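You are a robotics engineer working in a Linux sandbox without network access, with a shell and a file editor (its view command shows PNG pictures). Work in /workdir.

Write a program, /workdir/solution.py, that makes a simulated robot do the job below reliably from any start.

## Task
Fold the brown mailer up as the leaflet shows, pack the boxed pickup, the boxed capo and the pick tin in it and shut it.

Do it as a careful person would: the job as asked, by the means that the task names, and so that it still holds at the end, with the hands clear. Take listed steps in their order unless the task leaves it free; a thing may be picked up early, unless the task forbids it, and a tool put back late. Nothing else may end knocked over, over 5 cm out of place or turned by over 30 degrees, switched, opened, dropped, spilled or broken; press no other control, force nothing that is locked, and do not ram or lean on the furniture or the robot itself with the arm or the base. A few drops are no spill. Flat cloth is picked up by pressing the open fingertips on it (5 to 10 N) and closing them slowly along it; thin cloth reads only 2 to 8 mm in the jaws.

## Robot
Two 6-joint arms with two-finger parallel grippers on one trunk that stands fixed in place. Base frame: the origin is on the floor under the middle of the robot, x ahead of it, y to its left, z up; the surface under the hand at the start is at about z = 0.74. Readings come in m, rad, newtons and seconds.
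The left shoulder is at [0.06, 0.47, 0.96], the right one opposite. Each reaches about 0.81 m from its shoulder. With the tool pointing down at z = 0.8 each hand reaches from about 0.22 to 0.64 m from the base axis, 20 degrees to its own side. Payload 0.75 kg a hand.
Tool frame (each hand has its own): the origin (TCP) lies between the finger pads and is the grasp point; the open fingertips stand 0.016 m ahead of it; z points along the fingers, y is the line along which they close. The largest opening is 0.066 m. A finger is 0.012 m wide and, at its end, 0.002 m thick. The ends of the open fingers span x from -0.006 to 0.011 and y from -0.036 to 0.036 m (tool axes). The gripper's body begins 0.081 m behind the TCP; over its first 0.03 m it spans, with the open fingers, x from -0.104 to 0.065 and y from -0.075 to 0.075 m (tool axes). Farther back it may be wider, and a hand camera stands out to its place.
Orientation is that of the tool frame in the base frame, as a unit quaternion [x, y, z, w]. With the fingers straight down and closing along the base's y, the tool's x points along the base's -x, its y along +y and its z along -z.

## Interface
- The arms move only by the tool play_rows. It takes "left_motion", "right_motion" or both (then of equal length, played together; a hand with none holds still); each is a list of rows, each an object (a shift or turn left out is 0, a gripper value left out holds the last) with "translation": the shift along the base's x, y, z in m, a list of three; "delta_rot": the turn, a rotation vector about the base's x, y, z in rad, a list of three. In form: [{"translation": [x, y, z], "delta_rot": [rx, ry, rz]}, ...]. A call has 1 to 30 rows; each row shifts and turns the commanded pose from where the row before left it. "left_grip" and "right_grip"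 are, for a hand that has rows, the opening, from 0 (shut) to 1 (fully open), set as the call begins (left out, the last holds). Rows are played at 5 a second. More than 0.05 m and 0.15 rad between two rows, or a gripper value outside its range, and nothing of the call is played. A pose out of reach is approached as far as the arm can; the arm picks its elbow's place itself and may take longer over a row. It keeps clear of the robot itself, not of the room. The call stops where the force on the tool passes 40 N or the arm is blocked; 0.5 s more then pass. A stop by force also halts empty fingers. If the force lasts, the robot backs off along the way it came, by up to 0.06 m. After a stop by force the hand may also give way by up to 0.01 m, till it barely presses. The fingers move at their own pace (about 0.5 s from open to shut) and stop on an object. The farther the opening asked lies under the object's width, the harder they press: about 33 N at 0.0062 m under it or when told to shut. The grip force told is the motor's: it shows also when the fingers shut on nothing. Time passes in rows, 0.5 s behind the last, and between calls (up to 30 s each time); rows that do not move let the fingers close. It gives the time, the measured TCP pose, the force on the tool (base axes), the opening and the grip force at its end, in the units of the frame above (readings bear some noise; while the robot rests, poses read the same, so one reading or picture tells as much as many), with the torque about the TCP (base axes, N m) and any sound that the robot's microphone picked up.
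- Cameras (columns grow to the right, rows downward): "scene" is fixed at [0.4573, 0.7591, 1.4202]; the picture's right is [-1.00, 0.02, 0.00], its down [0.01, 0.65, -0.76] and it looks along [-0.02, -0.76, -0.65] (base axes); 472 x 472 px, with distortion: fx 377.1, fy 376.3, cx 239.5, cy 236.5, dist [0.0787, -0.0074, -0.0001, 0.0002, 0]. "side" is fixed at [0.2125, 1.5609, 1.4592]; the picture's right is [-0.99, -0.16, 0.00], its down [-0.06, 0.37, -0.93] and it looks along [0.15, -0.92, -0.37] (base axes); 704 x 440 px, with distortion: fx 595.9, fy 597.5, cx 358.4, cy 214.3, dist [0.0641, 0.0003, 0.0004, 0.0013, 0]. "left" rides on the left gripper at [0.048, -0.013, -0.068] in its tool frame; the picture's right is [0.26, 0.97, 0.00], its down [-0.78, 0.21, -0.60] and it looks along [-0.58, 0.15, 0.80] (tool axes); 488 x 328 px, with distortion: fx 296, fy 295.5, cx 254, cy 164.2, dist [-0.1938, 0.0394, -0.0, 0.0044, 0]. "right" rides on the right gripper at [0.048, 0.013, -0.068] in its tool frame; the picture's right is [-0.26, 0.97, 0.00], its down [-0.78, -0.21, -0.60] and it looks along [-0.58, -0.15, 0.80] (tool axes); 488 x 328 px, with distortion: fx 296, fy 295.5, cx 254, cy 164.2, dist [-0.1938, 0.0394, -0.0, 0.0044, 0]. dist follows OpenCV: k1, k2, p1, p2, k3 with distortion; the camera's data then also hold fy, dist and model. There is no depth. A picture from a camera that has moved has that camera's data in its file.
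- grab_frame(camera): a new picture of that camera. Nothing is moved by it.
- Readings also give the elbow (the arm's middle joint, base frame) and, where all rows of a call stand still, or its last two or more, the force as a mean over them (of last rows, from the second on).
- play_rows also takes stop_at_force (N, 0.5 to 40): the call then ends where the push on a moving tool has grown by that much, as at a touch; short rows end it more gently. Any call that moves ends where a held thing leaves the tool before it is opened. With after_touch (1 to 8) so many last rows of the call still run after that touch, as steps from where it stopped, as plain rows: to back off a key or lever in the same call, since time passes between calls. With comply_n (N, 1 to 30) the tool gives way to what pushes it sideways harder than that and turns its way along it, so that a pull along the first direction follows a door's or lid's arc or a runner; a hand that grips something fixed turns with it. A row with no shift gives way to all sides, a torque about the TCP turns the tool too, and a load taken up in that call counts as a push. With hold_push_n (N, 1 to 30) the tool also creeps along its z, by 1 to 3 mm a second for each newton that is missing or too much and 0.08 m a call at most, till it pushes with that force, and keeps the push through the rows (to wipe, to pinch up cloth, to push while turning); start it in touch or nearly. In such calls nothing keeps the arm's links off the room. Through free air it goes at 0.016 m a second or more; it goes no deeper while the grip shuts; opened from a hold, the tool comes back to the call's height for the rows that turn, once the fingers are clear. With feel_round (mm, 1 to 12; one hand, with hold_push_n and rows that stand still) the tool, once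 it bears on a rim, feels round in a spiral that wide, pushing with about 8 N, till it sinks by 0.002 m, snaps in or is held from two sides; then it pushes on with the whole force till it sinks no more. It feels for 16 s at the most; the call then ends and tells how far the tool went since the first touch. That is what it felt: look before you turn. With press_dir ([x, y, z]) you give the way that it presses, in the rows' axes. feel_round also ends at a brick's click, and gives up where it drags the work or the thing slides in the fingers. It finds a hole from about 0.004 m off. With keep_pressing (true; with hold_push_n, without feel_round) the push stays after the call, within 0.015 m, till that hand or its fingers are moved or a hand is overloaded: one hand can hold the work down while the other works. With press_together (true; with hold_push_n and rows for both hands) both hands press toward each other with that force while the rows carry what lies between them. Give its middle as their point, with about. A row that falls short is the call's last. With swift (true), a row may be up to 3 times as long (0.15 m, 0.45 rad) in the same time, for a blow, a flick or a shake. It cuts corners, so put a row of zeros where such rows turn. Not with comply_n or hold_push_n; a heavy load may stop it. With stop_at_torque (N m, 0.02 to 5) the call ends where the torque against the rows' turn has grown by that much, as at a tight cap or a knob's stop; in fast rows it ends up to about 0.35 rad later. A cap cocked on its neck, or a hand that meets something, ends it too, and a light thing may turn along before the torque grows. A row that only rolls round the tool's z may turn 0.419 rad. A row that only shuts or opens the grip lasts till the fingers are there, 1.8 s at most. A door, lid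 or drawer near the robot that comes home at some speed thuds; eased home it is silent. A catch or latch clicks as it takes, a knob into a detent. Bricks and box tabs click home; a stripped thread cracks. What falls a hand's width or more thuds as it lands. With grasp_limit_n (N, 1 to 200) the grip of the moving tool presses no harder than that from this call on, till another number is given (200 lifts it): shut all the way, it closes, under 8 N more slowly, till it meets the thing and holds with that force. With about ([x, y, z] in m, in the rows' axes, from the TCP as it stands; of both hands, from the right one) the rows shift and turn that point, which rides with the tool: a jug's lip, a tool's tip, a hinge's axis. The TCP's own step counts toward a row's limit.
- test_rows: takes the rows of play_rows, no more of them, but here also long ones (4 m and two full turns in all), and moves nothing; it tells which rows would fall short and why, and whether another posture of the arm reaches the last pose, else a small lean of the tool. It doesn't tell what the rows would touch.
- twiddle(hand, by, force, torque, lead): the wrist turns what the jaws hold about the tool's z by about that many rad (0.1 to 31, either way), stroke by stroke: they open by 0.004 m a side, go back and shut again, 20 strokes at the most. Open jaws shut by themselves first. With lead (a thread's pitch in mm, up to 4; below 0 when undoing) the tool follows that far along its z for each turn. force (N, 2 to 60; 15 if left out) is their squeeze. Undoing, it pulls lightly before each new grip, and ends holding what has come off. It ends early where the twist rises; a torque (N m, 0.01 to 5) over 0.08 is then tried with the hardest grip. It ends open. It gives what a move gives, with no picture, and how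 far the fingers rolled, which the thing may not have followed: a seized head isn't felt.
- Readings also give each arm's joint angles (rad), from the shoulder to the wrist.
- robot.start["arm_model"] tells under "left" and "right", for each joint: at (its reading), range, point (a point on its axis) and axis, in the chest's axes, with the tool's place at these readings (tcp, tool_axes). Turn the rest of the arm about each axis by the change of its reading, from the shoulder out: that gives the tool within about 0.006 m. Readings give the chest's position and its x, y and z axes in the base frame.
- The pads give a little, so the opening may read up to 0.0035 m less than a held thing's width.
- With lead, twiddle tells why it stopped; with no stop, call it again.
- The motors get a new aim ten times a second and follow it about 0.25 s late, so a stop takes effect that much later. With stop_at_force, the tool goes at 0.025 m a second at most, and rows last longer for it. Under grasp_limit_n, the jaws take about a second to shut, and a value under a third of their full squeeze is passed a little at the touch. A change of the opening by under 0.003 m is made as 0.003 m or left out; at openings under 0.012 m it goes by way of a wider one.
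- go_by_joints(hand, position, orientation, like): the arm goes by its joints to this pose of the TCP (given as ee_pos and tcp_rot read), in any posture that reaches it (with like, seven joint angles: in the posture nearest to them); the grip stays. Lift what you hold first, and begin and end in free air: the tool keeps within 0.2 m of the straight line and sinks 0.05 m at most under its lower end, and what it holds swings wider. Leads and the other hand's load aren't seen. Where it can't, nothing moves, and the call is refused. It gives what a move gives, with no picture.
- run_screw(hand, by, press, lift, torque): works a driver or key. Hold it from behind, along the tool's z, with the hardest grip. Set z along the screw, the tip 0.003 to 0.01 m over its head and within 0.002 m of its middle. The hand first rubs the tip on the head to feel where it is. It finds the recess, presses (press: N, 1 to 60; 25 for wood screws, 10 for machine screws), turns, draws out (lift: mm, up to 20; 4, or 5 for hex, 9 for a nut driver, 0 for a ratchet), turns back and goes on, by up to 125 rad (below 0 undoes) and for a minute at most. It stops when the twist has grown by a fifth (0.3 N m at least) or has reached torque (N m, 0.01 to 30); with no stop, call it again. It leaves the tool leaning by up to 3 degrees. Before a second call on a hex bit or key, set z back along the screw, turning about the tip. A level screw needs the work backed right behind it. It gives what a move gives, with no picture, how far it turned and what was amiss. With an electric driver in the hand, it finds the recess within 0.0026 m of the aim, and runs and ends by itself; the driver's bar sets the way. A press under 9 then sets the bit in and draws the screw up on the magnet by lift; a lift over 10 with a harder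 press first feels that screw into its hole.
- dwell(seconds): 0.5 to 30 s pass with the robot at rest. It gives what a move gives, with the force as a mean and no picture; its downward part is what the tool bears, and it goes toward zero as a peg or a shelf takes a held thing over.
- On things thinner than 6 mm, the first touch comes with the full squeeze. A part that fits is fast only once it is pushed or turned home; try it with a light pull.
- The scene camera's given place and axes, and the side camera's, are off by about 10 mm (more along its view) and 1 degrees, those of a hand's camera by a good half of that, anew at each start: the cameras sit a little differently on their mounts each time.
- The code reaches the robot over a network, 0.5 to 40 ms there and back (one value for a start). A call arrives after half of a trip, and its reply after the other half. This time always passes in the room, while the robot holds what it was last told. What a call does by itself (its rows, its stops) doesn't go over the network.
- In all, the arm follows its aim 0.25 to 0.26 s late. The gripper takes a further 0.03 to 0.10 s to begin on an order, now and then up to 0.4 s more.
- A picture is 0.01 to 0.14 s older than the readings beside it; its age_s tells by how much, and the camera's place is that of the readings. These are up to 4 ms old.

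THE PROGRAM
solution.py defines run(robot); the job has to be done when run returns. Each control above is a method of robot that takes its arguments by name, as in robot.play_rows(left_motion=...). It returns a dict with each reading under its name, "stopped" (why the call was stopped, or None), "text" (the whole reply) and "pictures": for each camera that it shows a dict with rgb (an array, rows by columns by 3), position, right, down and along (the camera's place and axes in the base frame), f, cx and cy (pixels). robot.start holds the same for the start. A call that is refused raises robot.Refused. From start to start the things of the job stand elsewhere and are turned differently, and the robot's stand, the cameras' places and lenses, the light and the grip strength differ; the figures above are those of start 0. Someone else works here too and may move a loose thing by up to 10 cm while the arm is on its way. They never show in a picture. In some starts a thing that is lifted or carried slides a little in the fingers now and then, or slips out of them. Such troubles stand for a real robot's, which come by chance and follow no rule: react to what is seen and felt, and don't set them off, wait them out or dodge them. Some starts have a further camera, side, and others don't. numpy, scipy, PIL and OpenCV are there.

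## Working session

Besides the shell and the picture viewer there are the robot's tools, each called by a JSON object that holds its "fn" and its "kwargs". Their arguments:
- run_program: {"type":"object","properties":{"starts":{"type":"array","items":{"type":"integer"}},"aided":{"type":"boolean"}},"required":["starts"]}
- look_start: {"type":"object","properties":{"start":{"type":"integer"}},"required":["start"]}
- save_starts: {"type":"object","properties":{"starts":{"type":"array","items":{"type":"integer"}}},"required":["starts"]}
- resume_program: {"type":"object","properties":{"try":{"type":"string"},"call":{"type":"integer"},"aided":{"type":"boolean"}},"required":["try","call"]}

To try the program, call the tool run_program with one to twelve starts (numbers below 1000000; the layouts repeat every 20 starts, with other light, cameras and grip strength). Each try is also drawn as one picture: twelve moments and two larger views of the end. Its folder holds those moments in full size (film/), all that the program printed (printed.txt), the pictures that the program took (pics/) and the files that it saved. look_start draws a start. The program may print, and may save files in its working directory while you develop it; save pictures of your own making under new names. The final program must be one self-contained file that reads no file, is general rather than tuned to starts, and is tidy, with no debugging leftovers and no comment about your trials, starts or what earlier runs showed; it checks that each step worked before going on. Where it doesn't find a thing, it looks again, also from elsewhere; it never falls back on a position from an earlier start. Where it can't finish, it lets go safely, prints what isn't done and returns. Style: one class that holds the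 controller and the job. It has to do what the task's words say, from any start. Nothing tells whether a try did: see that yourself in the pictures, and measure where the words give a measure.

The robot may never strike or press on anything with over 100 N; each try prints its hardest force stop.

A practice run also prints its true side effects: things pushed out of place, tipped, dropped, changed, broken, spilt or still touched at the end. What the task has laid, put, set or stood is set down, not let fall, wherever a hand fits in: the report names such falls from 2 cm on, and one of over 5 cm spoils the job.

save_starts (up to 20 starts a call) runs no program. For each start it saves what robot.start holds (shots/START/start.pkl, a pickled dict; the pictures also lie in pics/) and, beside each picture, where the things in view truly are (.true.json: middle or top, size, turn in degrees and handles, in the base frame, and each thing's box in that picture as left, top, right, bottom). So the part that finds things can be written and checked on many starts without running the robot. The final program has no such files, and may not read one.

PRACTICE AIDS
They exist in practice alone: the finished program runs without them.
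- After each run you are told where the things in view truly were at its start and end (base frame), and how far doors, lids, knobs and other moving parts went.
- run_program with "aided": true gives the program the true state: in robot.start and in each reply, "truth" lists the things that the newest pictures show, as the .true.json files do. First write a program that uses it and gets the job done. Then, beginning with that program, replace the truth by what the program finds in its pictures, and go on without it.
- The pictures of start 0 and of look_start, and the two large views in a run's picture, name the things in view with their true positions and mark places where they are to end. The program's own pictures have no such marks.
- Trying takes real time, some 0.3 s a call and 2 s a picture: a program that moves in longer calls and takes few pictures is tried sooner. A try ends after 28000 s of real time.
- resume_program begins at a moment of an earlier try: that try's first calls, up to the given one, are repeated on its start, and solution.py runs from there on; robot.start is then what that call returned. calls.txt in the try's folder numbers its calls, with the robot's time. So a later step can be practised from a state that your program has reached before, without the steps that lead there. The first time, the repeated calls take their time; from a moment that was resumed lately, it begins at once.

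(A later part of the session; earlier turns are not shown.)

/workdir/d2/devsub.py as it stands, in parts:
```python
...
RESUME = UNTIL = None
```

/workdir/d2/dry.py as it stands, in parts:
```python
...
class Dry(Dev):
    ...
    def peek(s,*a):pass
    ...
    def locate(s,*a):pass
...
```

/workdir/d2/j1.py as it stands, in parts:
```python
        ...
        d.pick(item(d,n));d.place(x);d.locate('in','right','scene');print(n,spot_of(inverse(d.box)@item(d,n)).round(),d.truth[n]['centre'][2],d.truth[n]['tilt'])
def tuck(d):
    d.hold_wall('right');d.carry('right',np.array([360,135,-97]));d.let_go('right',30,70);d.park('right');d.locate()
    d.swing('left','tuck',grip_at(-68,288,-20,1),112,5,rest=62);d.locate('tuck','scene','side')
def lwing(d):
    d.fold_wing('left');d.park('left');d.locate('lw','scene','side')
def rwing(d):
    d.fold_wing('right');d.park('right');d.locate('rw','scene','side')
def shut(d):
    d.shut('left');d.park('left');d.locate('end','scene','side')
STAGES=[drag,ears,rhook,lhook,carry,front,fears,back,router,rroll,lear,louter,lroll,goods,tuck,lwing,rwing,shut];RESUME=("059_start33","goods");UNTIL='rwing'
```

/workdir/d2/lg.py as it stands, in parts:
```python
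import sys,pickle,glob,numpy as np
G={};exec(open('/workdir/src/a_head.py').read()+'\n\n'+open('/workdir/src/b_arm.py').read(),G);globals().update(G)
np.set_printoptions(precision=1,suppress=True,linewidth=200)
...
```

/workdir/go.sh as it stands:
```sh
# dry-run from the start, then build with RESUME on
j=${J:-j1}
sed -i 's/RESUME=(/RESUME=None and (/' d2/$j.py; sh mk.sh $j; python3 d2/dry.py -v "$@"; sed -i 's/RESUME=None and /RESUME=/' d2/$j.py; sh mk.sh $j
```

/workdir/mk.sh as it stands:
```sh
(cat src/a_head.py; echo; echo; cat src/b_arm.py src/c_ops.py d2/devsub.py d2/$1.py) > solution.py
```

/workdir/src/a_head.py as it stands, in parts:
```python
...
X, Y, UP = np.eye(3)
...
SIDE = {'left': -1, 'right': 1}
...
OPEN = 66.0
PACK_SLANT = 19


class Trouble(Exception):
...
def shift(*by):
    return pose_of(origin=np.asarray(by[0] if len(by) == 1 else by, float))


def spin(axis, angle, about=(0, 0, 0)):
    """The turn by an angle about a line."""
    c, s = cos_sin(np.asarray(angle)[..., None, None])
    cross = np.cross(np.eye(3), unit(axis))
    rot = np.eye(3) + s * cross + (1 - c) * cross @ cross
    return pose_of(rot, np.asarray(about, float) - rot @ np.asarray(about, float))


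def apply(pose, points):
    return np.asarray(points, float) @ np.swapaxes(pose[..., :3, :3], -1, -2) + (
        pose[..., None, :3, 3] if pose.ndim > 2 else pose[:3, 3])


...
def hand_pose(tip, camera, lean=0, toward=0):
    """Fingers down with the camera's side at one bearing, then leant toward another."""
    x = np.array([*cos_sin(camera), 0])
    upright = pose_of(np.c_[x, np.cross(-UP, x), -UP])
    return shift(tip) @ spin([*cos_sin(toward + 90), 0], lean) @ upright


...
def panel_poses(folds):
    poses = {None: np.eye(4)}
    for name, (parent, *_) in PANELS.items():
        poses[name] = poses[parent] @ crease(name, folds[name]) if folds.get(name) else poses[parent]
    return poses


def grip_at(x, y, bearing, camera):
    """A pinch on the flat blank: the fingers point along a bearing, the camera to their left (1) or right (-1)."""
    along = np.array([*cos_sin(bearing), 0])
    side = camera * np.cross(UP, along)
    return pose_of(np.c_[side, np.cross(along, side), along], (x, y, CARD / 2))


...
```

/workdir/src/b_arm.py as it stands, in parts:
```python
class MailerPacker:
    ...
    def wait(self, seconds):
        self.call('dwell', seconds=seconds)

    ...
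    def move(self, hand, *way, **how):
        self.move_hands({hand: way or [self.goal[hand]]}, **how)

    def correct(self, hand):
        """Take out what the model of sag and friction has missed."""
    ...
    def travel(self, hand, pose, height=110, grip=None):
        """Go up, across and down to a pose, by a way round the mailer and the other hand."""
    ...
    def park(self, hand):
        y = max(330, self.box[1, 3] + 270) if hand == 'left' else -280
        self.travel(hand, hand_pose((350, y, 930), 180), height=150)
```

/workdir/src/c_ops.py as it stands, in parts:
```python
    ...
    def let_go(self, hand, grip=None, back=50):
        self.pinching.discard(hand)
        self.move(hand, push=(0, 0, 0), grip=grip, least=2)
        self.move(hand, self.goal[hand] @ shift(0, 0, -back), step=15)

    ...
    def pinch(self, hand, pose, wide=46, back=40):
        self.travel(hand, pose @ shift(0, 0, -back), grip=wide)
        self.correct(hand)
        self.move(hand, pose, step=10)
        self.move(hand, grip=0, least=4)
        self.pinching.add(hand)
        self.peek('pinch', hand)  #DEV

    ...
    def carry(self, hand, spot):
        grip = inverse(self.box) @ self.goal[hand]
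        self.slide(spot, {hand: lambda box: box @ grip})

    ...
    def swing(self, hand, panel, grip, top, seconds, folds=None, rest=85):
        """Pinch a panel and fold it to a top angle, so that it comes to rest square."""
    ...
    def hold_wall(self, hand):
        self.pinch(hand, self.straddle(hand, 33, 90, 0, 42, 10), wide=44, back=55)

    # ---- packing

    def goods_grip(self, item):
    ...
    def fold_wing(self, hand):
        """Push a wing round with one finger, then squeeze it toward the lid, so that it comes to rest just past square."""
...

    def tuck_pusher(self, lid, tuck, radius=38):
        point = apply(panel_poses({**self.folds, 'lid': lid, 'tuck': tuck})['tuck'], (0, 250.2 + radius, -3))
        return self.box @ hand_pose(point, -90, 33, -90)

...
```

```bash
cd /workdir; python3 - <<'E'
s=open('src/c_ops.py').read()
s=s.replace("""    # ---- packing
""","""    def hold_front(self, hand, x, slant):
        bearing = 90 - 90 * SIDE[hand]
        self.pinch(hand, self.box @ hand_pose((x * SIDE[hand], -60, 46), bearing, slant, bearing), wide=30, back=45)

    # ---- packing
""")
open('src/c_ops.py','w').write(s)
s=open('d2/j1.py').read()
s=s[:s.index('def tuck(d)')]+'''def tuck(d):
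    d.hold_front('right',25,28);d.carry('right',np.array([345,140,-85]));d.move('right',push=-5*UP,least=2);d.locate()
    d.swing('left','tuck',grip_at(-68,288,-20,1),112,5,rest=58);d.locate('tuck','scene','side')
def lwing(d):
    d.fold_wing('left');d.let_go('right',30,50);d.park('right');d.locate('lw','scene','side')
def rwing(d):
    d.hold_front('left',-5,18);d.move('left',push=-5*UP,least=2);d.locate();d.fold_wing('right');d.park('right');d.let_go('left',30,50);d.locate('rw','scene','side')
def shut(d):
    d.shut('left');d.park('left');d.locate('end','scene','side')
STAGES=[drag,ears,rhook,lhook,carry,front,fears,back,router,rroll,lear,louter,lroll,goods,tuck,lwing,rwing,shut];RESUME=("059_start33","goods")
'''
open('d2/j1.py','w').write(s)
E
sh go.sh tuck wing shut | tail -n +6
```

```text
    [ 46. -60.  86.] [ 0.84 -0.09 -0.35  0.44  1.89 -2.  ] plat 151
tuck:54 hold_front~ r slack -0.30  
    [ 42. -60.  78.] [ 0.84 -0.08 -0.32  0.44  1.88 -2.  ] plat 147
tuck:54 hold_front r slack -0.28  f+:F=0
    [112.  11.  46.] [ 0.87 -0.03 -0.16  0.45  1.8  -1.95] plat 126
tuck:54 carry r slack -0.21  
tuck:54 move r   f+:F=0
tuck:55 swing l   f+:T=0
lwing:57 fold_wing~ l   f-:LW=10
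lwing:57 fold_wing l   f-:LW=0 rail:LW=0 f+:L=0 f+:T=7
lwing:57 let_go r   f+:F=7 rail:T=8
rwing:59 hold_front~ l   rail:T=6
rwing:59 hold_front l   f-:F=0
rwing:59 move l   f-:F=0
rwing:59 fold_wing~ r   f+:RW=10
rwing:59 fold_wing r   f+:RW=0 rail:RW=0 f-:L=0 f-:T=7
rwing:59 let_go l   f-:F=7 rail:T=2
shut:61 shut~ l   rail:T=9
    [  0. -59.  59.] [-1.26 -0.97  1.86  0.88  0.76 -2.02] plat 8
shut:61 shut l slack -0.02  f+:T=0 f-:T=5 f+:F=0 f+:L=0
calls 530
```

```bash
cd /workdir; python3 - <<'E'
s=open('src/c_ops.py').read()
s=s.replace("(x * SIDE[hand], -60, 46), bearing, slant, bearing), wide=30, back=45)","(x * SIDE[hand], -60, 50), bearing, slant, bearing), wide=30, back=32)")
open('src/c_ops.py','w').write(s)
s=open('d2/j1.py').read()
s=s.replace("d.hold_front('right',25,28);d.carry('right',np.array([345,140,-85]));","d.hold_wall('right');d.carry('right',np.array([352,140,-85]));d.let_go('right',30,60);d.locate();d.hold_front('right',25,28);")
s=s.replace("d.let_go('right',30,50);d.park('right');d.locate('lw'","d.let_go('right',30,32);d.park('right');d.locate('lw'").replace("d.let_go('left',30,50)","d.let_go('left',30,30)")
open('d2/j1.py','w').write(s)
E
sh go.sh tuck wing shut | tail -n +6
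```

```text
tuck:54 hold_wall r   f-:RFE=1 f+:RBE=0 f-:RO=0 f+:RT=0 f+:RI=0
tuck:54 let_go r   f-:RFE=8 f-:RO=10
tuck:54 hold_front~ r   f+:F=9
tuck:54 hold_front r   f+:F=0
tuck:54 move r   f+:F=0
tuck:55 swing l   f+:T=0
lwing:57 fold_wing~ l   f-:LW=10
lwing:57 fold_wing l   f-:LW=0 rail:LW=0 f+:L=0 f+:T=7
lwing:57 let_go r   f+:F=7
rwing:59 hold_front~ l   rail:LW=4
rwing:59 hold_front l   f-:F=0
rwing:59 move l   f-:F=0
rwing:59 fold_wing~ r   f+:RW=10
rwing:59 fold_wing r   f+:RW=0 rail:RW=0 f-:L=0 f-:T=7
rwing:59 let_go l   f-:F=7
shut:61 shut~ l   rail:T=6
    [  0. -63.  65.] [-1.25 -0.99  1.85  0.87  0.77 -2.  ] plat 11
shut:61 shut l slack -0.01  f+:T=0 f+:F=0 f+:L=0
calls 537
```

{"fn": "resume_program", "kwargs": {"try": "059_start33", "call": 569, "aided": true}}

```text
start 33: the program ran to its end; ended at 1001 s after 122 calls; force stops 0; side effects: none; picture: runs/061_start33/film.png
truly, at the start (base frame, m): brown mailer middle [0.318, 0.037, 0.741], turned -68.0 degrees; boxed pickup middle [0.357, -0.29, 0.76], turned -87.0 degrees; brown mailer inside top [0.321, 0.038, 0.743], turned -68.0 degrees; boxed capo middle [0.511, -0.283, 0.758], turned -87.0 degrees; pick tin middle [0.434, -0.286, 0.757], turned -87.0 degrees; brown mailer back wall middle [0.407, 0.073, 0.741], turned to -0.0 degrees (shut 90.0, open 0.0); brown mailer front wall middle [0.229, 0.001, 0.741], turned to 0.0 degrees (shut 90.0, open 0.0); brown mailer right outer wall middle [0.369, -0.091, 0.741], turned to 0.0 degrees (shut 90.0, open 0.0); brown mailer right back ear middle [0.453, -0.046, 0.741], turned to 0.0 degrees (shut 90.0, open 0.0); brown mailer left back ear middle [0.358, 0.19, 0.741], turned to 0.0 degrees (shut 90.0, open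 0.0); brown mailer left outer wall middle [0.266, 0.165, 0.741], turned to 0.0 degrees (shut 90.0, open 0.0); brown mailer lid middle [0.495, 0.108, 0.741], turned to -0.0 degrees (shut 90.0, open 0.0); brown mailer right wall top middle [0.383, -0.126, 0.741], turned to 0.0 degrees (shut 90.0, open 0.0); brown mailer right front ear middle [0.277, -0.117, 0.741], turned to -0.0 degrees (shut 90.0, open 0.0); red goods board middle [0.432, -0.287, 0.744], turned -87.0 degrees; brown mailer left front ear middle [0.182, 0.12, 0.741], turned to -0.0 degrees (shut 90.0, open 0.0)
truly, at the end (base frame, m): brown mailer middle [0.361, 0.143, 0.741], turned -82.0 degrees; boxed pickup middle [0.354, 0.143, 0.754], turned -171.0 degrees; brown mailer inside top [0.365, 0.144, 0.743], turned -82.0 degrees; boxed capo middle [0.369, 0.087, 0.752], turned -173.0 degrees; pick tin middle [0.332, 0.194, 0.751], turned -158.0 degrees; brown mailer left lid wing middle [0.367, 0.233, 0.859], turned to 98.4 degrees (shut 90.0, open 0.0); brown mailer left wall top middle [0.347, 0.243, 0.811], turned to 80.8 degrees (shut 90.0, open 0.0); red goods board middle [0.431, -0.287, 0.744], turned -87.0 degrees; brown mailer left outer wall middle [0.346, 0.246, 0.776], turned to 89.7 degrees (shut 90.0, open 0.0); brown mailer left inner wall middle [0.347, 0.239, 0.778], turned to 98.5 degrees (shut 90.0, open 0.0); brown mailer tuck flap middle [0.353, 0.142, 0.927], turned to 64.2 degrees (shut 90.0, open 0.0); brown mailer lid middle [0.403, 0.149, 0.867], turned to 19.9 degrees (shut 90.0, open 0.0); orange jack plug middle [0.602, -0.246, 0.756], turned -179.0 degrees; brown mailer back wall middle [0.422, 0.152, 0.776], turned to 89.1 degrees (shut 90.0, open 0.0); brown mailer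 front wall middle [0.3, 0.135, 0.776], turned to 89.7 degrees (shut 90.0, open 0.0); orange patch cord middle [0.619, -0.364, 0.752]
truly, parts that move: brown mailer back wall turns from 90 (shut) to 0 (open) degrees: -0 at the start, -0 to 91.1 on the way, 89.1 at the end; brown mailer front wall turns from 90 (shut) to 0 (open) degrees: 0 at the start, 0 to 89.8 on the way, 89.7 at the end; brown mailer right outer wall turns from 90 (shut) to 0 (open) degrees: 0 at the start, 0 to 90.3 on the way, 89.6 at the end; brown mailer right back ear turns from 90 (shut) to 0 (open) degrees: 0 at the start, 0 to 89.6 on the way, 89.6 at the end; brown mailer left back ear turns from 90 (shut) to 0 (open) degrees: 0 at the start, 0 to 89.6 on the way, 89.6 at the end; brown mailer left outer wall turns from 90 (shut) to 0 (open) degrees: 0 at the start, 0 to 89.7 on the way, 89.7 at the end; brown mailer lid turns from 90 (shut) to 0 (open) degrees: -0 at the start, -2.4 to 52.7 on the way, 19.9 at the end; brown mailer right wall top turns from 90 (shut) to 0 (open) degrees: 0 at the start, 0 to 87.9 on the way, 87.9 at the end
576 pinch: box[ 1.  0. -0.]  w8.4 e[-1. -0. -5.]
580 at: box[ 1. -7.  4.] 
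586 pinch: box[-1.  2.  0.]  w1.8 e[ 4. -2. -6.]
588 at: box[-1.  2.  1.] 
594 pinch: box[-0.  0. -0.]  w1.8 e[-0.  3. -2.]
596 top: box[-0.  0. -0.] L=2 T=110 w1.8 e[0. 1. 1.]
601 free: box[-0.  0. -0.] T=56 w24.8 e[-1.  2. -0.]
603 tuck: box[-0.  0. -0.] 
CHECK tuck 604 t=863 [347. 139. -80.] B=90 F=89 RO=90 RBE=90 LBE=90 LO=90 RT=88 RFE=90 LFE=90 LI=99 LT=81 T=56 RI=92
609 swept: box[ 1. -1. -0.] L=-1 LW=118 w65.6 e[-3. -1. -3.]
613 top: box[ 1. -1. -0.] L=1 LW=166 w12.4 e[-4.  4. -2.]
616 free: box[ 1. -1. -0.] LW=99 w66.0 e[ 0. -0. -0.]
622 lw: box[ 1. -1. -0.] 
CHECK lwing 623 t=904 [346. 138. -80.] B=90 F=90 RO=90 RBE=90 LBE=90 LO=90 RT=88 RFE=90 LFE=90 LI=99 LT=81 LW=99 T=56 RI=92
629 pinch: box[ 0.  1. -0.]  w1.8 e[-0. -0. -0.]
631 at: box[-1.  1. -0.] 
636 swept: box[-0.  0. -0.] RW=119 w66.0 e[ 4.  1. -8.]
640 top: box[-0.  0. -0.] RW=161 w14.0 e[ 7.  3. -9.]
643 free: box[-0.  0. -0.] RW=96 w66.0 e[ 2. -0. -6.]
649 rw: box[-0.  0. -0.] 
CHECK rwing 650 t=954 [347. 139. -80.] B=89 F=90 RO=90 RBE=90 LBE=90 LO=90 RT=88 RFE=90 LFE=90 LI=98 LT=81 LW=99 T=56 RI=92 RW=96
655 0,56.4: box[-0.  0. -0.] L=2 T=59 w0.0 e[ 1.  1. -2.]
657 10,80: box[-0.  0. -0.] L=10 T=77 w0.0 e[1. 4. 3.]
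659 20,90: box[-0.  0. -0.] L=20 T=89 w0.0 e[1. 2. 1.]
661 30,100: box[-0.  0. -0.] L=32 T=99 w0.0 e[ 1. -1. -0.]
663 40,108: box[ 0.  1. -0.] L=43 T=103 w0.0 e[ 2. -4.  1.]
665 50,114: box[ 0.  8. -0.] L=48 w0.0 e[ 2. -4. -0.]
667 58,115: box[-0. 10. -0.] L=53 w0.0 e[ 2. -5. -1.]
669 65,114: box[ 0. 12. -0.] L=24 T=65 w0.0 e[ 1. -4. -2.]
671 71,110: box[ 0. 12. -0.]  w0.0 e[-2. -1. -1.]
673 77,104: box[ 0. 12. -0.]  w0.0 e[-2. -1. -2.]
676 off: box[ 0. 12. -0.]  w0.0 e[-1. -2. -3.]
679 down: box[ 0. 12. -0.] L=22 T=68 w0.0 e[-1. -1. -0.]
681 pressed: box[ 0. 12. -0.] L=25 T=73 w0.0 e[ -7.  -7. -11.]
686 free: box[ 0. 12. -0.] T=64 w0.0 e[-0.  0. -2.]
690 end: box[-2. 14. -2.] B=89 L=20
CHECK shut 691 t=1001 [361. 143. -82.] B=89 F=90 RO=90 RBE=90 LBE=90 LO=90 L=20 RT=88 RFE=90 LFE=90 LI=98 LT=81 LW=98 T=64 RI=92 RW=96
```

```bash
cd /workdir; python3 - <<'E'
s=open('src/c_ops.py').read()
s=s[:s.index("    def tuck_pusher")]+'''    def over_lid(self, point, tilt, finger, width):
        """Jaws across the lid's front crease, with the front (-1) or the rear (1) fingertip at a point."""
        return (self.box @ shift(point) @ spin(X, tilt) @ shift(0, -finger * width / 2, 0)
                @ hand_pose((0, 0, 0), 180, SHUT_SLANT, 180))

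    def lid_points(self, lid, tuck):
        poses = panel_poses({**self.folds, 'lid': lid, 'tuck': tuck})
        return apply(poses['tuck'], (-15, 296, 0)), apply(poses['lid'], (-15, 202, 0))

    def shut(self, hand):
        """Bow the lid by its tuck flap, squeeze the flap in behind the front wall, and press the lid home."""
        rest = self.folds['tuck']
        self.travel(hand, self.over_lid(self.lid_points(0, rest - 20)[0], 0, -1, OPEN), height=250, grip=OPEN)
        self.correct(hand)
        for lid, tuck in ((0, rest), (10, 78), (20, 90), (30, 99), (38, 106), (45, 112), (52, 115), (59, 115), (65, 113)):
            front, rear = self.lid_points(lid, tuck)
            _, y, z = rear - front
            tilt, width = max(0, np.degrees(np.arctan2(z, y))), min(OPEN, np.hypot(y, z) - 1.5) if lid > 30 else OPEN
            self.move(hand, self.over_lid(front, tilt, -1, width), grip=width, step=4, turn=4)
            self.folds.update(lid=lid, tuck=tuck)
            self.peek(f'{lid},{tuck},{width:.0f}', hand)  #DEV
        for lid, tilt in ((67, 15), (78, 10), (91, 5)):
            self.move(hand, self.over_lid(self.lid_points(lid, 90)[1], tilt, 1, OPEN), grip=OPEN, step=4, turn=4)
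            self.peek(f'{lid}', hand)  #DEV
        self.folds.update(lid=90, tuck=90)
        self.move(hand, push=-8 * UP, least=4)
        self.peek('pressed', hand)  #DEV
        self.wait(15)
        self.let_go(hand)
        self.peek('free', hand, 'side')  #DEV
'''
open('src/c_ops.py','w').write(s)
s=open('src/a_head.py').read()
s=s.replace("PACK_SLANT = 19\n","PACK_SLANT = 19\nSHUT_SLANT = 20\n")
open('src/a_head.py','w').write(s)
E
sed -i 's/RESUME=("059_start33","goods")/RESUME=("061_start33","rwing")/' d2/j1.py; sh go.sh shut | tail -n +4
```

```text
shut:61 shut~ l   rail:T=9
shut:61 shut l   f-:T=0 f+:L=0 f+:T=2 f-:F=5
calls 536
```

{"fn": "resume_program", "kwargs": {"try": "061_start33", "call": 650, "aided": true}}

```text
start 33: the program ran to its end; ended at 1004 s after 39 calls; force stops 0; side effects: none; picture: runs/062_start33/film.png
truly, at the start (base frame, m): brown mailer middle [0.318, 0.037, 0.741], turned -68.0 degrees; boxed pickup middle [0.357, -0.29, 0.76], turned -87.0 degrees; brown mailer inside top [0.321, 0.038, 0.743], turned -68.0 degrees; boxed capo middle [0.511, -0.283, 0.758], turned -87.0 degrees; pick tin middle [0.434, -0.286, 0.757], turned -87.0 degrees; brown mailer back wall middle [0.407, 0.073, 0.741], turned to -0.0 degrees (shut 90.0, open 0.0); brown mailer front wall middle [0.229, 0.001, 0.741], turned to 0.0 degrees (shut 90.0, open 0.0); brown mailer right outer wall middle [0.369, -0.091, 0.741], turned to 0.0 degrees (shut 90.0, open 0.0); brown mailer right back ear middle [0.453, -0.046, 0.741], turned to 0.0 degrees (shut 90.0, open 0.0); brown mailer left back ear middle [0.358, 0.19, 0.741], turned to 0.0 degrees (shut 90.0, open 0.0); brown mailer left outer wall middle [0.266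, 0.165, 0.741], turned to 0.0 degrees (shut 90.0, open 0.0); brown mailer lid middle [0.495, 0.108, 0.741], turned to -0.0 degrees (shut 90.0, open 0.0); brown mailer right wall top middle [0.383, -0.126, 0.741], turned to 0.0 degrees (shut 90.0, open 0.0); brown mailer right front ear middle [0.277, -0.117, 0.741], turned to -0.0 degrees (shut 90.0, open 0.0); red goods board middle [0.432, -0.287, 0.744], turned -87.0 degrees; brown mailer left front ear middle [0.182, 0.12, 0.741], turned to -0.0 degrees (shut 90.0, open 0.0)
truly, at the end (base frame, m): brown mailer middle [0.342, 0.134, 0.741], turned -80.0 degrees; boxed pickup middle [0.337, 0.134, 0.754], turned -169.0 degrees; red goods board middle [0.431, -0.287, 0.744], turned -87.0 degrees; brown mailer left lid wing middle [0.323, 0.22, 0.823], turned to 97.9 degrees (shut 90.0, open 0.0); brown mailer left inner wall middle [0.326, 0.229, 0.778], turned to 98.4 degrees (shut 90.0, open 0.0); brown mailer lid middle [0.353, 0.136, 0.844], turned to 54.9 degrees (shut 90.0, open 0.0); brown mailer tuck flap middle [0.277, 0.122, 0.863], turned to 60.9 degrees (shut 90.0, open 0.0); orange jack plug middle [0.602, -0.246, 0.756], turned -179.0 degrees; orange patch cord middle [0.619, -0.364, 0.752]; orange jack plug middle [0.636, -0.246, 0.756], turned -180.0 degrees; brown mailer front wall middle [0.282, 0.123, 0.776], turned to 91.0 degrees (shut 90.0, open 0.0); brown mailer right wall top middle [0.36, 0.035, 0.811], turned to 88.0 degrees (shut 90.0, open 0.0); brown mailer right lid wing middle [0.354, 0.045, 0.823], turned to 96.0 degrees (shut 90.0, open 0.0); brown mailer right outer wall middle [0.36, 0.032, 0.776], turned to 89.6 degrees (shut 90.0, open 0.0); blue jack plug middle [0.676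, -0.246, 0.756], turned -2.0 degrees; blue patch cord middle [0.693, -0.364, 0.752]
truly, parts that move: brown mailer back wall turns from 90 (shut) to 0 (open) degrees: -0 at the start, -0 to 91.1 on the way, 91.1 at the end; brown mailer front wall turns from 90 (shut) to 0 (open) degrees: 0 at the start, 0 to 91.1 on the way, 91 at the end; brown mailer right outer wall turns from 90 (shut) to 0 (open) degrees: 0 at the start, 0 to 90.3 on the way, 89.6 at the end; brown mailer right back ear turns from 90 (shut) to 0 (open) degrees: 0 at the start, 0 to 0 on the way, 0 at the end; brown mailer left back ear turns from 90 (shut) to 0 (open) degrees: 0 at the start, 0 to 89.6 on the way, 89.6 at the end; brown mailer left outer wall turns from 90 (shut) to 0 (open) degrees: 0 at the start, 0 to 89.7 on the way, 89.7 at the end; brown mailer lid turns from 90 (shut) to 0 (open) degrees: -0 at the start, -2.4 to 86.9 on the way, 54.9 at the end; brown mailer right wall top turns from 90 (shut) to 0 (open) degrees: 0 at the start, 0 to 88 on the way, 88 at the end
655 0,56.4,66: box[-0.  0. -0.] T=61 w65.8 e[ 0.  1. -0.]
657 10,78,66: box[-0.  0. -0.] B=91 L=8 T=81 w65.8 e[1. 3. 2.]
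659 20,90,66: box[-0.  0. -0.] L=14 T=96 w65.8 e[1. 3. 4.]
661 30,99,66: box[-0.  0. -0.] T=104 w66.0 e[1. 6. 6.]
663 38,106,57: box[ -1. -10.  -0.] L=17 T=115 w61.6 e[ 2.  9. 13.]
665 45,112,54: box[ 3. -9. -0.] L=25 w61.2 e[ 5.  5. 17.]
667 52,115,52: box[ 4. -8.  1.] L=33 w61.2 e[ 7.  2. 18.]
669 59,115,52: box[ 5. -7.  1.] B=89 L=42 w61.2 e[ 8.  3. 18.]
671 65,113,53: box[ 5. -7.  1.] L=48 w61.2 e[ 9.  2. 20.]
673 67: box[ 5. -6. -0.] B=91 L=56 T=103 w66.0 e[ 6.  0. 10.]
675 78: box[ 5. -6. -0.] L=74 T=81 w66.0 e[ 4. -2.  4.]
677 91: box[ 5. -6. -0.] L=86 T=56 w65.6 e[ 4. -1.  7.]
679 pressed: box[ 5. -6. -0.] T=52 w66.0 e[ 2. -1.  6.]
684 free: box[ 4. -6. -0.] L=62 T=61 w66.0 e[-1. -0.  0.]
688 end: box[ 4. -6. -0.] L=55
CHECK shut 689 t=1004 [342. 134. -80.] B=91 F=91 RO=90 RBE=90 LBE=90 LO=90 L=55 RT=88 RFE=90 LFE=90 LI=98 LT=81 LW=98 T=61 RI=92 RW=96
```

```bash
cd /workdir; python3 d2/sheet.py 062 657,659,661,663,665,671,675,684 .45
```

```text
(no output)
```

View /workdir/tmp/a.png

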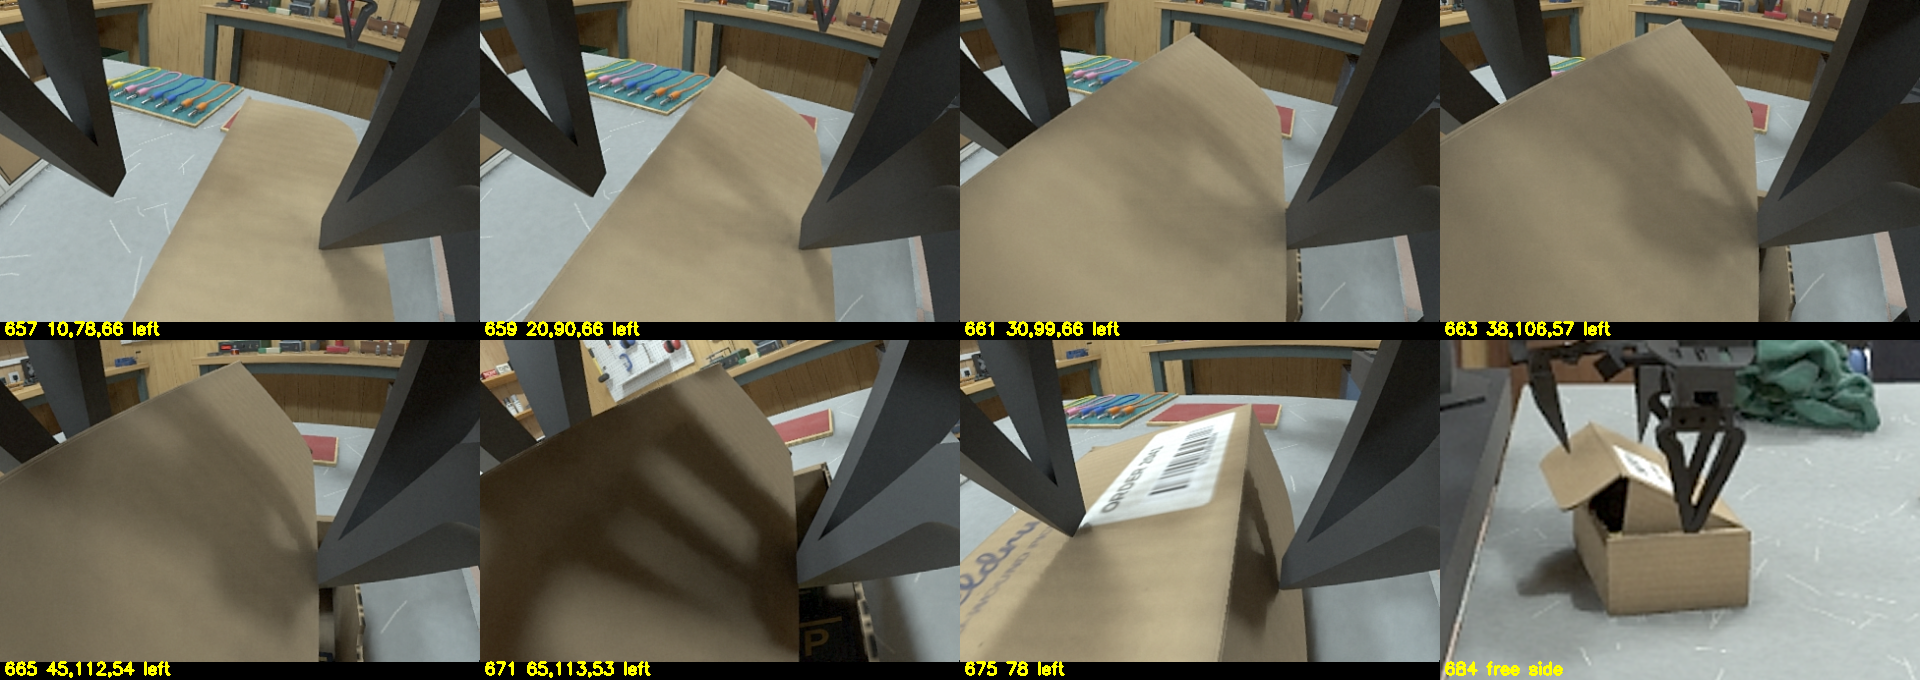

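```bash
cd /workdir; python3 - <<'E'
s=open('src/c_ops.py').read()
a=s.index("        for lid, tuck in ((0, rest), (10, 78)");b=s.index("        for lid, tilt in ((67, 15)")
s=s[:a]+'''        for lid, tuck, width in ((0, rest, 62), (5, 82, 62), (10, 99, 56), (18, 103, 46), (30, 108, 46), (42, 111, 46), (55, 112, 46), (68, 112, 46)):
            tilt = max(0, lid + tuck / 2 - 90)
            self.move(hand, self.over_lid(self.lid_points(lid, tuck)[0], tilt, -1, width), grip=width, step=4, turn=4)
            self.folds.update(lid=lid, tuck=tuck)
            self.peek(f'{lid},{tuck},{width:.0f}', hand)  #DEV
'''+s[b:]
s=s.replace("(-15, 296, 0)), apply(poses['lid'], (-15, 202, 0))","(-15, 289, 0)), apply(poses['lid'], (-15, 211, 0))")
s=s.replace("((67, 15), (78, 10), (91, 5))","((70, 12), (80, 8), (91, 5))")
s=s.replace("0, -1, OPEN), height=250, grip=OPEN)","0, -1, 62), height=250, grip=62)")
open('src/c_ops.py','w').write(s)
E
sed -i 's/SHUT_SLANT = 20/SHUT_SLANT = 12/' src/a_head.py; sh go.sh shut | tail -n +4
```

```text
shut:61 shut~ l   rail:T=9
shut:61 shut l   f-:T=0 f+:L=0 f+:T=0 f-:F=1
calls 535
```

{"fn": "resume_program", "kwargs": {"try": "061_start33", "call": 650, "aided": true}}

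```text
start 33: the program ran to its end; ended at 1003 s after 37 calls; force stops 0; side effects: none; picture: runs/063_start33/film.png
truly, at the start (base frame, m): brown mailer middle [0.318, 0.037, 0.741], turned -68.0 degrees; boxed pickup middle [0.357, -0.29, 0.76], turned -87.0 degrees; brown mailer inside top [0.321, 0.038, 0.743], turned -68.0 degrees; boxed capo middle [0.511, -0.283, 0.758], turned -87.0 degrees; pick tin middle [0.434, -0.286, 0.757], turned -87.0 degrees; brown mailer back wall middle [0.407, 0.073, 0.741], turned to -0.0 degrees (shut 90.0, open 0.0); brown mailer front wall middle [0.229, 0.001, 0.741], turned to 0.0 degrees (shut 90.0, open 0.0); brown mailer right outer wall middle [0.369, -0.091, 0.741], turned to 0.0 degrees (shut 90.0, open 0.0); brown mailer right back ear middle [0.453, -0.046, 0.741], turned to 0.0 degrees (shut 90.0, open 0.0); brown mailer left back ear middle [0.358, 0.19, 0.741], turned to 0.0 degrees (shut 90.0, open 0.0); brown mailer left outer wall middle [0.266, 0.165, 0.741], turned to 0.0 degrees (shut 90.0, open 0.0); brown mailer lid middle [0.495, 0.108, 0.741], turned to -0.0 degrees (shut 90.0, open 0.0); brown mailer right wall top middle [0.383, -0.126, 0.741], turned to 0.0 degrees (shut 90.0, open 0.0); brown mailer right front ear middle [0.277, -0.117, 0.741], turned to -0.0 degrees (shut 90.0, open 0.0); red goods board middle [0.432, -0.287, 0.744], turned -87.0 degrees; brown mailer left front ear middle [0.182, 0.12, 0.741], turned to -0.0 degrees (shut 90.0, open 0.0)
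truly, at the end (base frame, m): red goods board middle [0.431, -0.287, 0.744], turned -87.0 degrees; brown mailer left wall top middle [0.331, 0.242, 0.811], turned to 80.8 degrees (shut 90.0, open 0.0); brown mailer left inner wall middle [0.332, 0.238, 0.778], turned to 98.5 degrees (shut 90.0, open 0.0); brown mailer lid middle [0.348, 0.143, 0.808], turned to 91.1 degrees (shut 90.0, open 0.0); orange jack plug middle [0.602, -0.246, 0.756], turned -179.0 degrees; brown mailer back wall middle [0.408, 0.153, 0.776], turned to 91.1 degrees (shut 90.0, open 0.0); brown mailer tuck flap middle [0.29, 0.133, 0.775], turned to 88.5 degrees (shut 90.0, open 0.0); brown mailer front wall middle [0.287, 0.133, 0.776], turned to 89.2 degrees (shut 90.0, open 0.0); orange patch cord middle [0.619, -0.364, 0.752]; orange jack plug middle [0.636, -0.246, 0.756], turned -180.0 degrees; brown mailer right wall top middle [0.364, 0.044, 0.811], turned to 87.9 degrees (shut 90.0, open 0.0); brown mailer right outer wall middle [0.365, 0.041, 0.776], turned to 89.6 degrees (shut 90.0, open 0.0); brown mailer right inner wall middle [0.364, 0.048, 0.777], turned to 91.5 degrees (shut 90.0, open 0.0); blue jack plug middle [0.676, -0.246, 0.756], turned -2.0 degrees; brown mailer right lid wing middle [0.363, 0.055, 0.782], turned to 96.0 degrees (shut 90.0, open 0.0); blue patch cord middle [0.693, -0.364, 0.752]
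truly, parts that move: brown mailer back wall turns from 90 (shut) to 0 (open) degrees: -0 at the start, -0 to 91.1 on the way, 91.1 at the end; brown mailer front wall turns from 90 (shut) to 0 (open) degrees: 0 at the start, 0 to 89.8 on the way, 89.2 at the end; brown mailer right outer wall turns from 90 (shut) to 0 (open) degrees: 0 at the start, 0 to 89.6 on the way, 89.6 at the end; brown mailer right back ear turns from 90 (shut) to 0 (open) degrees: 0 at the start, 0 to 0 on the way, 0 at the end; brown mailer left back ear turns from 90 (shut) to 0 (open) degrees: 0 at the start, 0 to 0 on the way, 0 at the end; brown mailer left outer wall turns from 90 (shut) to 0 (open) degrees: 0 at the start, 0 to 0 on the way, 0 at the end; brown mailer lid turns from 90 (shut) to 0 (open) degrees: -0 at the start, -0.4 to 91.1 on the way, 91.1 at the end; brown mailer right wall top turns from 90 (shut) to 0 (open) degrees: 0 at the start, 0 to 87.9 on the way, 87.9 at the end
655 0,56.4,62: box[-0.  0. -0.] T=60 w61.8 e[ 1.  1. -0.]
657 5,82,62: box[-0.  0. -0.] L=5 T=82 w61.8 e[1. 2. 2.]
659 10,99,56: box[-0.  0. -0.] L=9 T=99 w56.0 e[1. 2. 4.]
661 18,103,46: box[-0.  0. -0.] L=16 T=104 w45.8 e[1. 2. 4.]
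663 30,108,46: box[-0.  0. -0.] L=24 T=108 w46.8 e[2. 2. 6.]
665 42,111,46: box[-0.  0. -0.] L=37 T=110 w46.6 e[ 3. -0.  7.]
667 55,112,46: box[-0.  0. -0.] L=53 w46.8 e[ 3. -4.  3.]
669 68,112,46: box[-3.  2. -1.] L=68 T=108 w46.6 e[ 1. -3.  1.]
671 70: box[-4.  2. -1.] L=65 T=104 w66.0 e[0. 4. 5.]
673 80: box[-4.  2. -0.] L=78 T=99 w66.0 e[0. 3. 2.]
675 91: box[-4.  2. -0.] L=90 T=90 w65.6 e[1. 2. 2.]
677 pressed: box[-4.  2. -0.] L=91 T=88 w66.0 e[-2.  1. -0.]
682 free: box[-4.  2. -0.]  w65.6 e[-2.  1. -1.]
686 end: box[-4.  2. -0.] 
CHECK shut 687 t=1003 [348. 143. -80.] B=91 F=89 RO=90 RBE=90 LBE=90 LO=90 L=91 RT=88 RFE=90 LFE=90 LI=98 LT=81 LW=98 T=88 RI=92 RW=96
```

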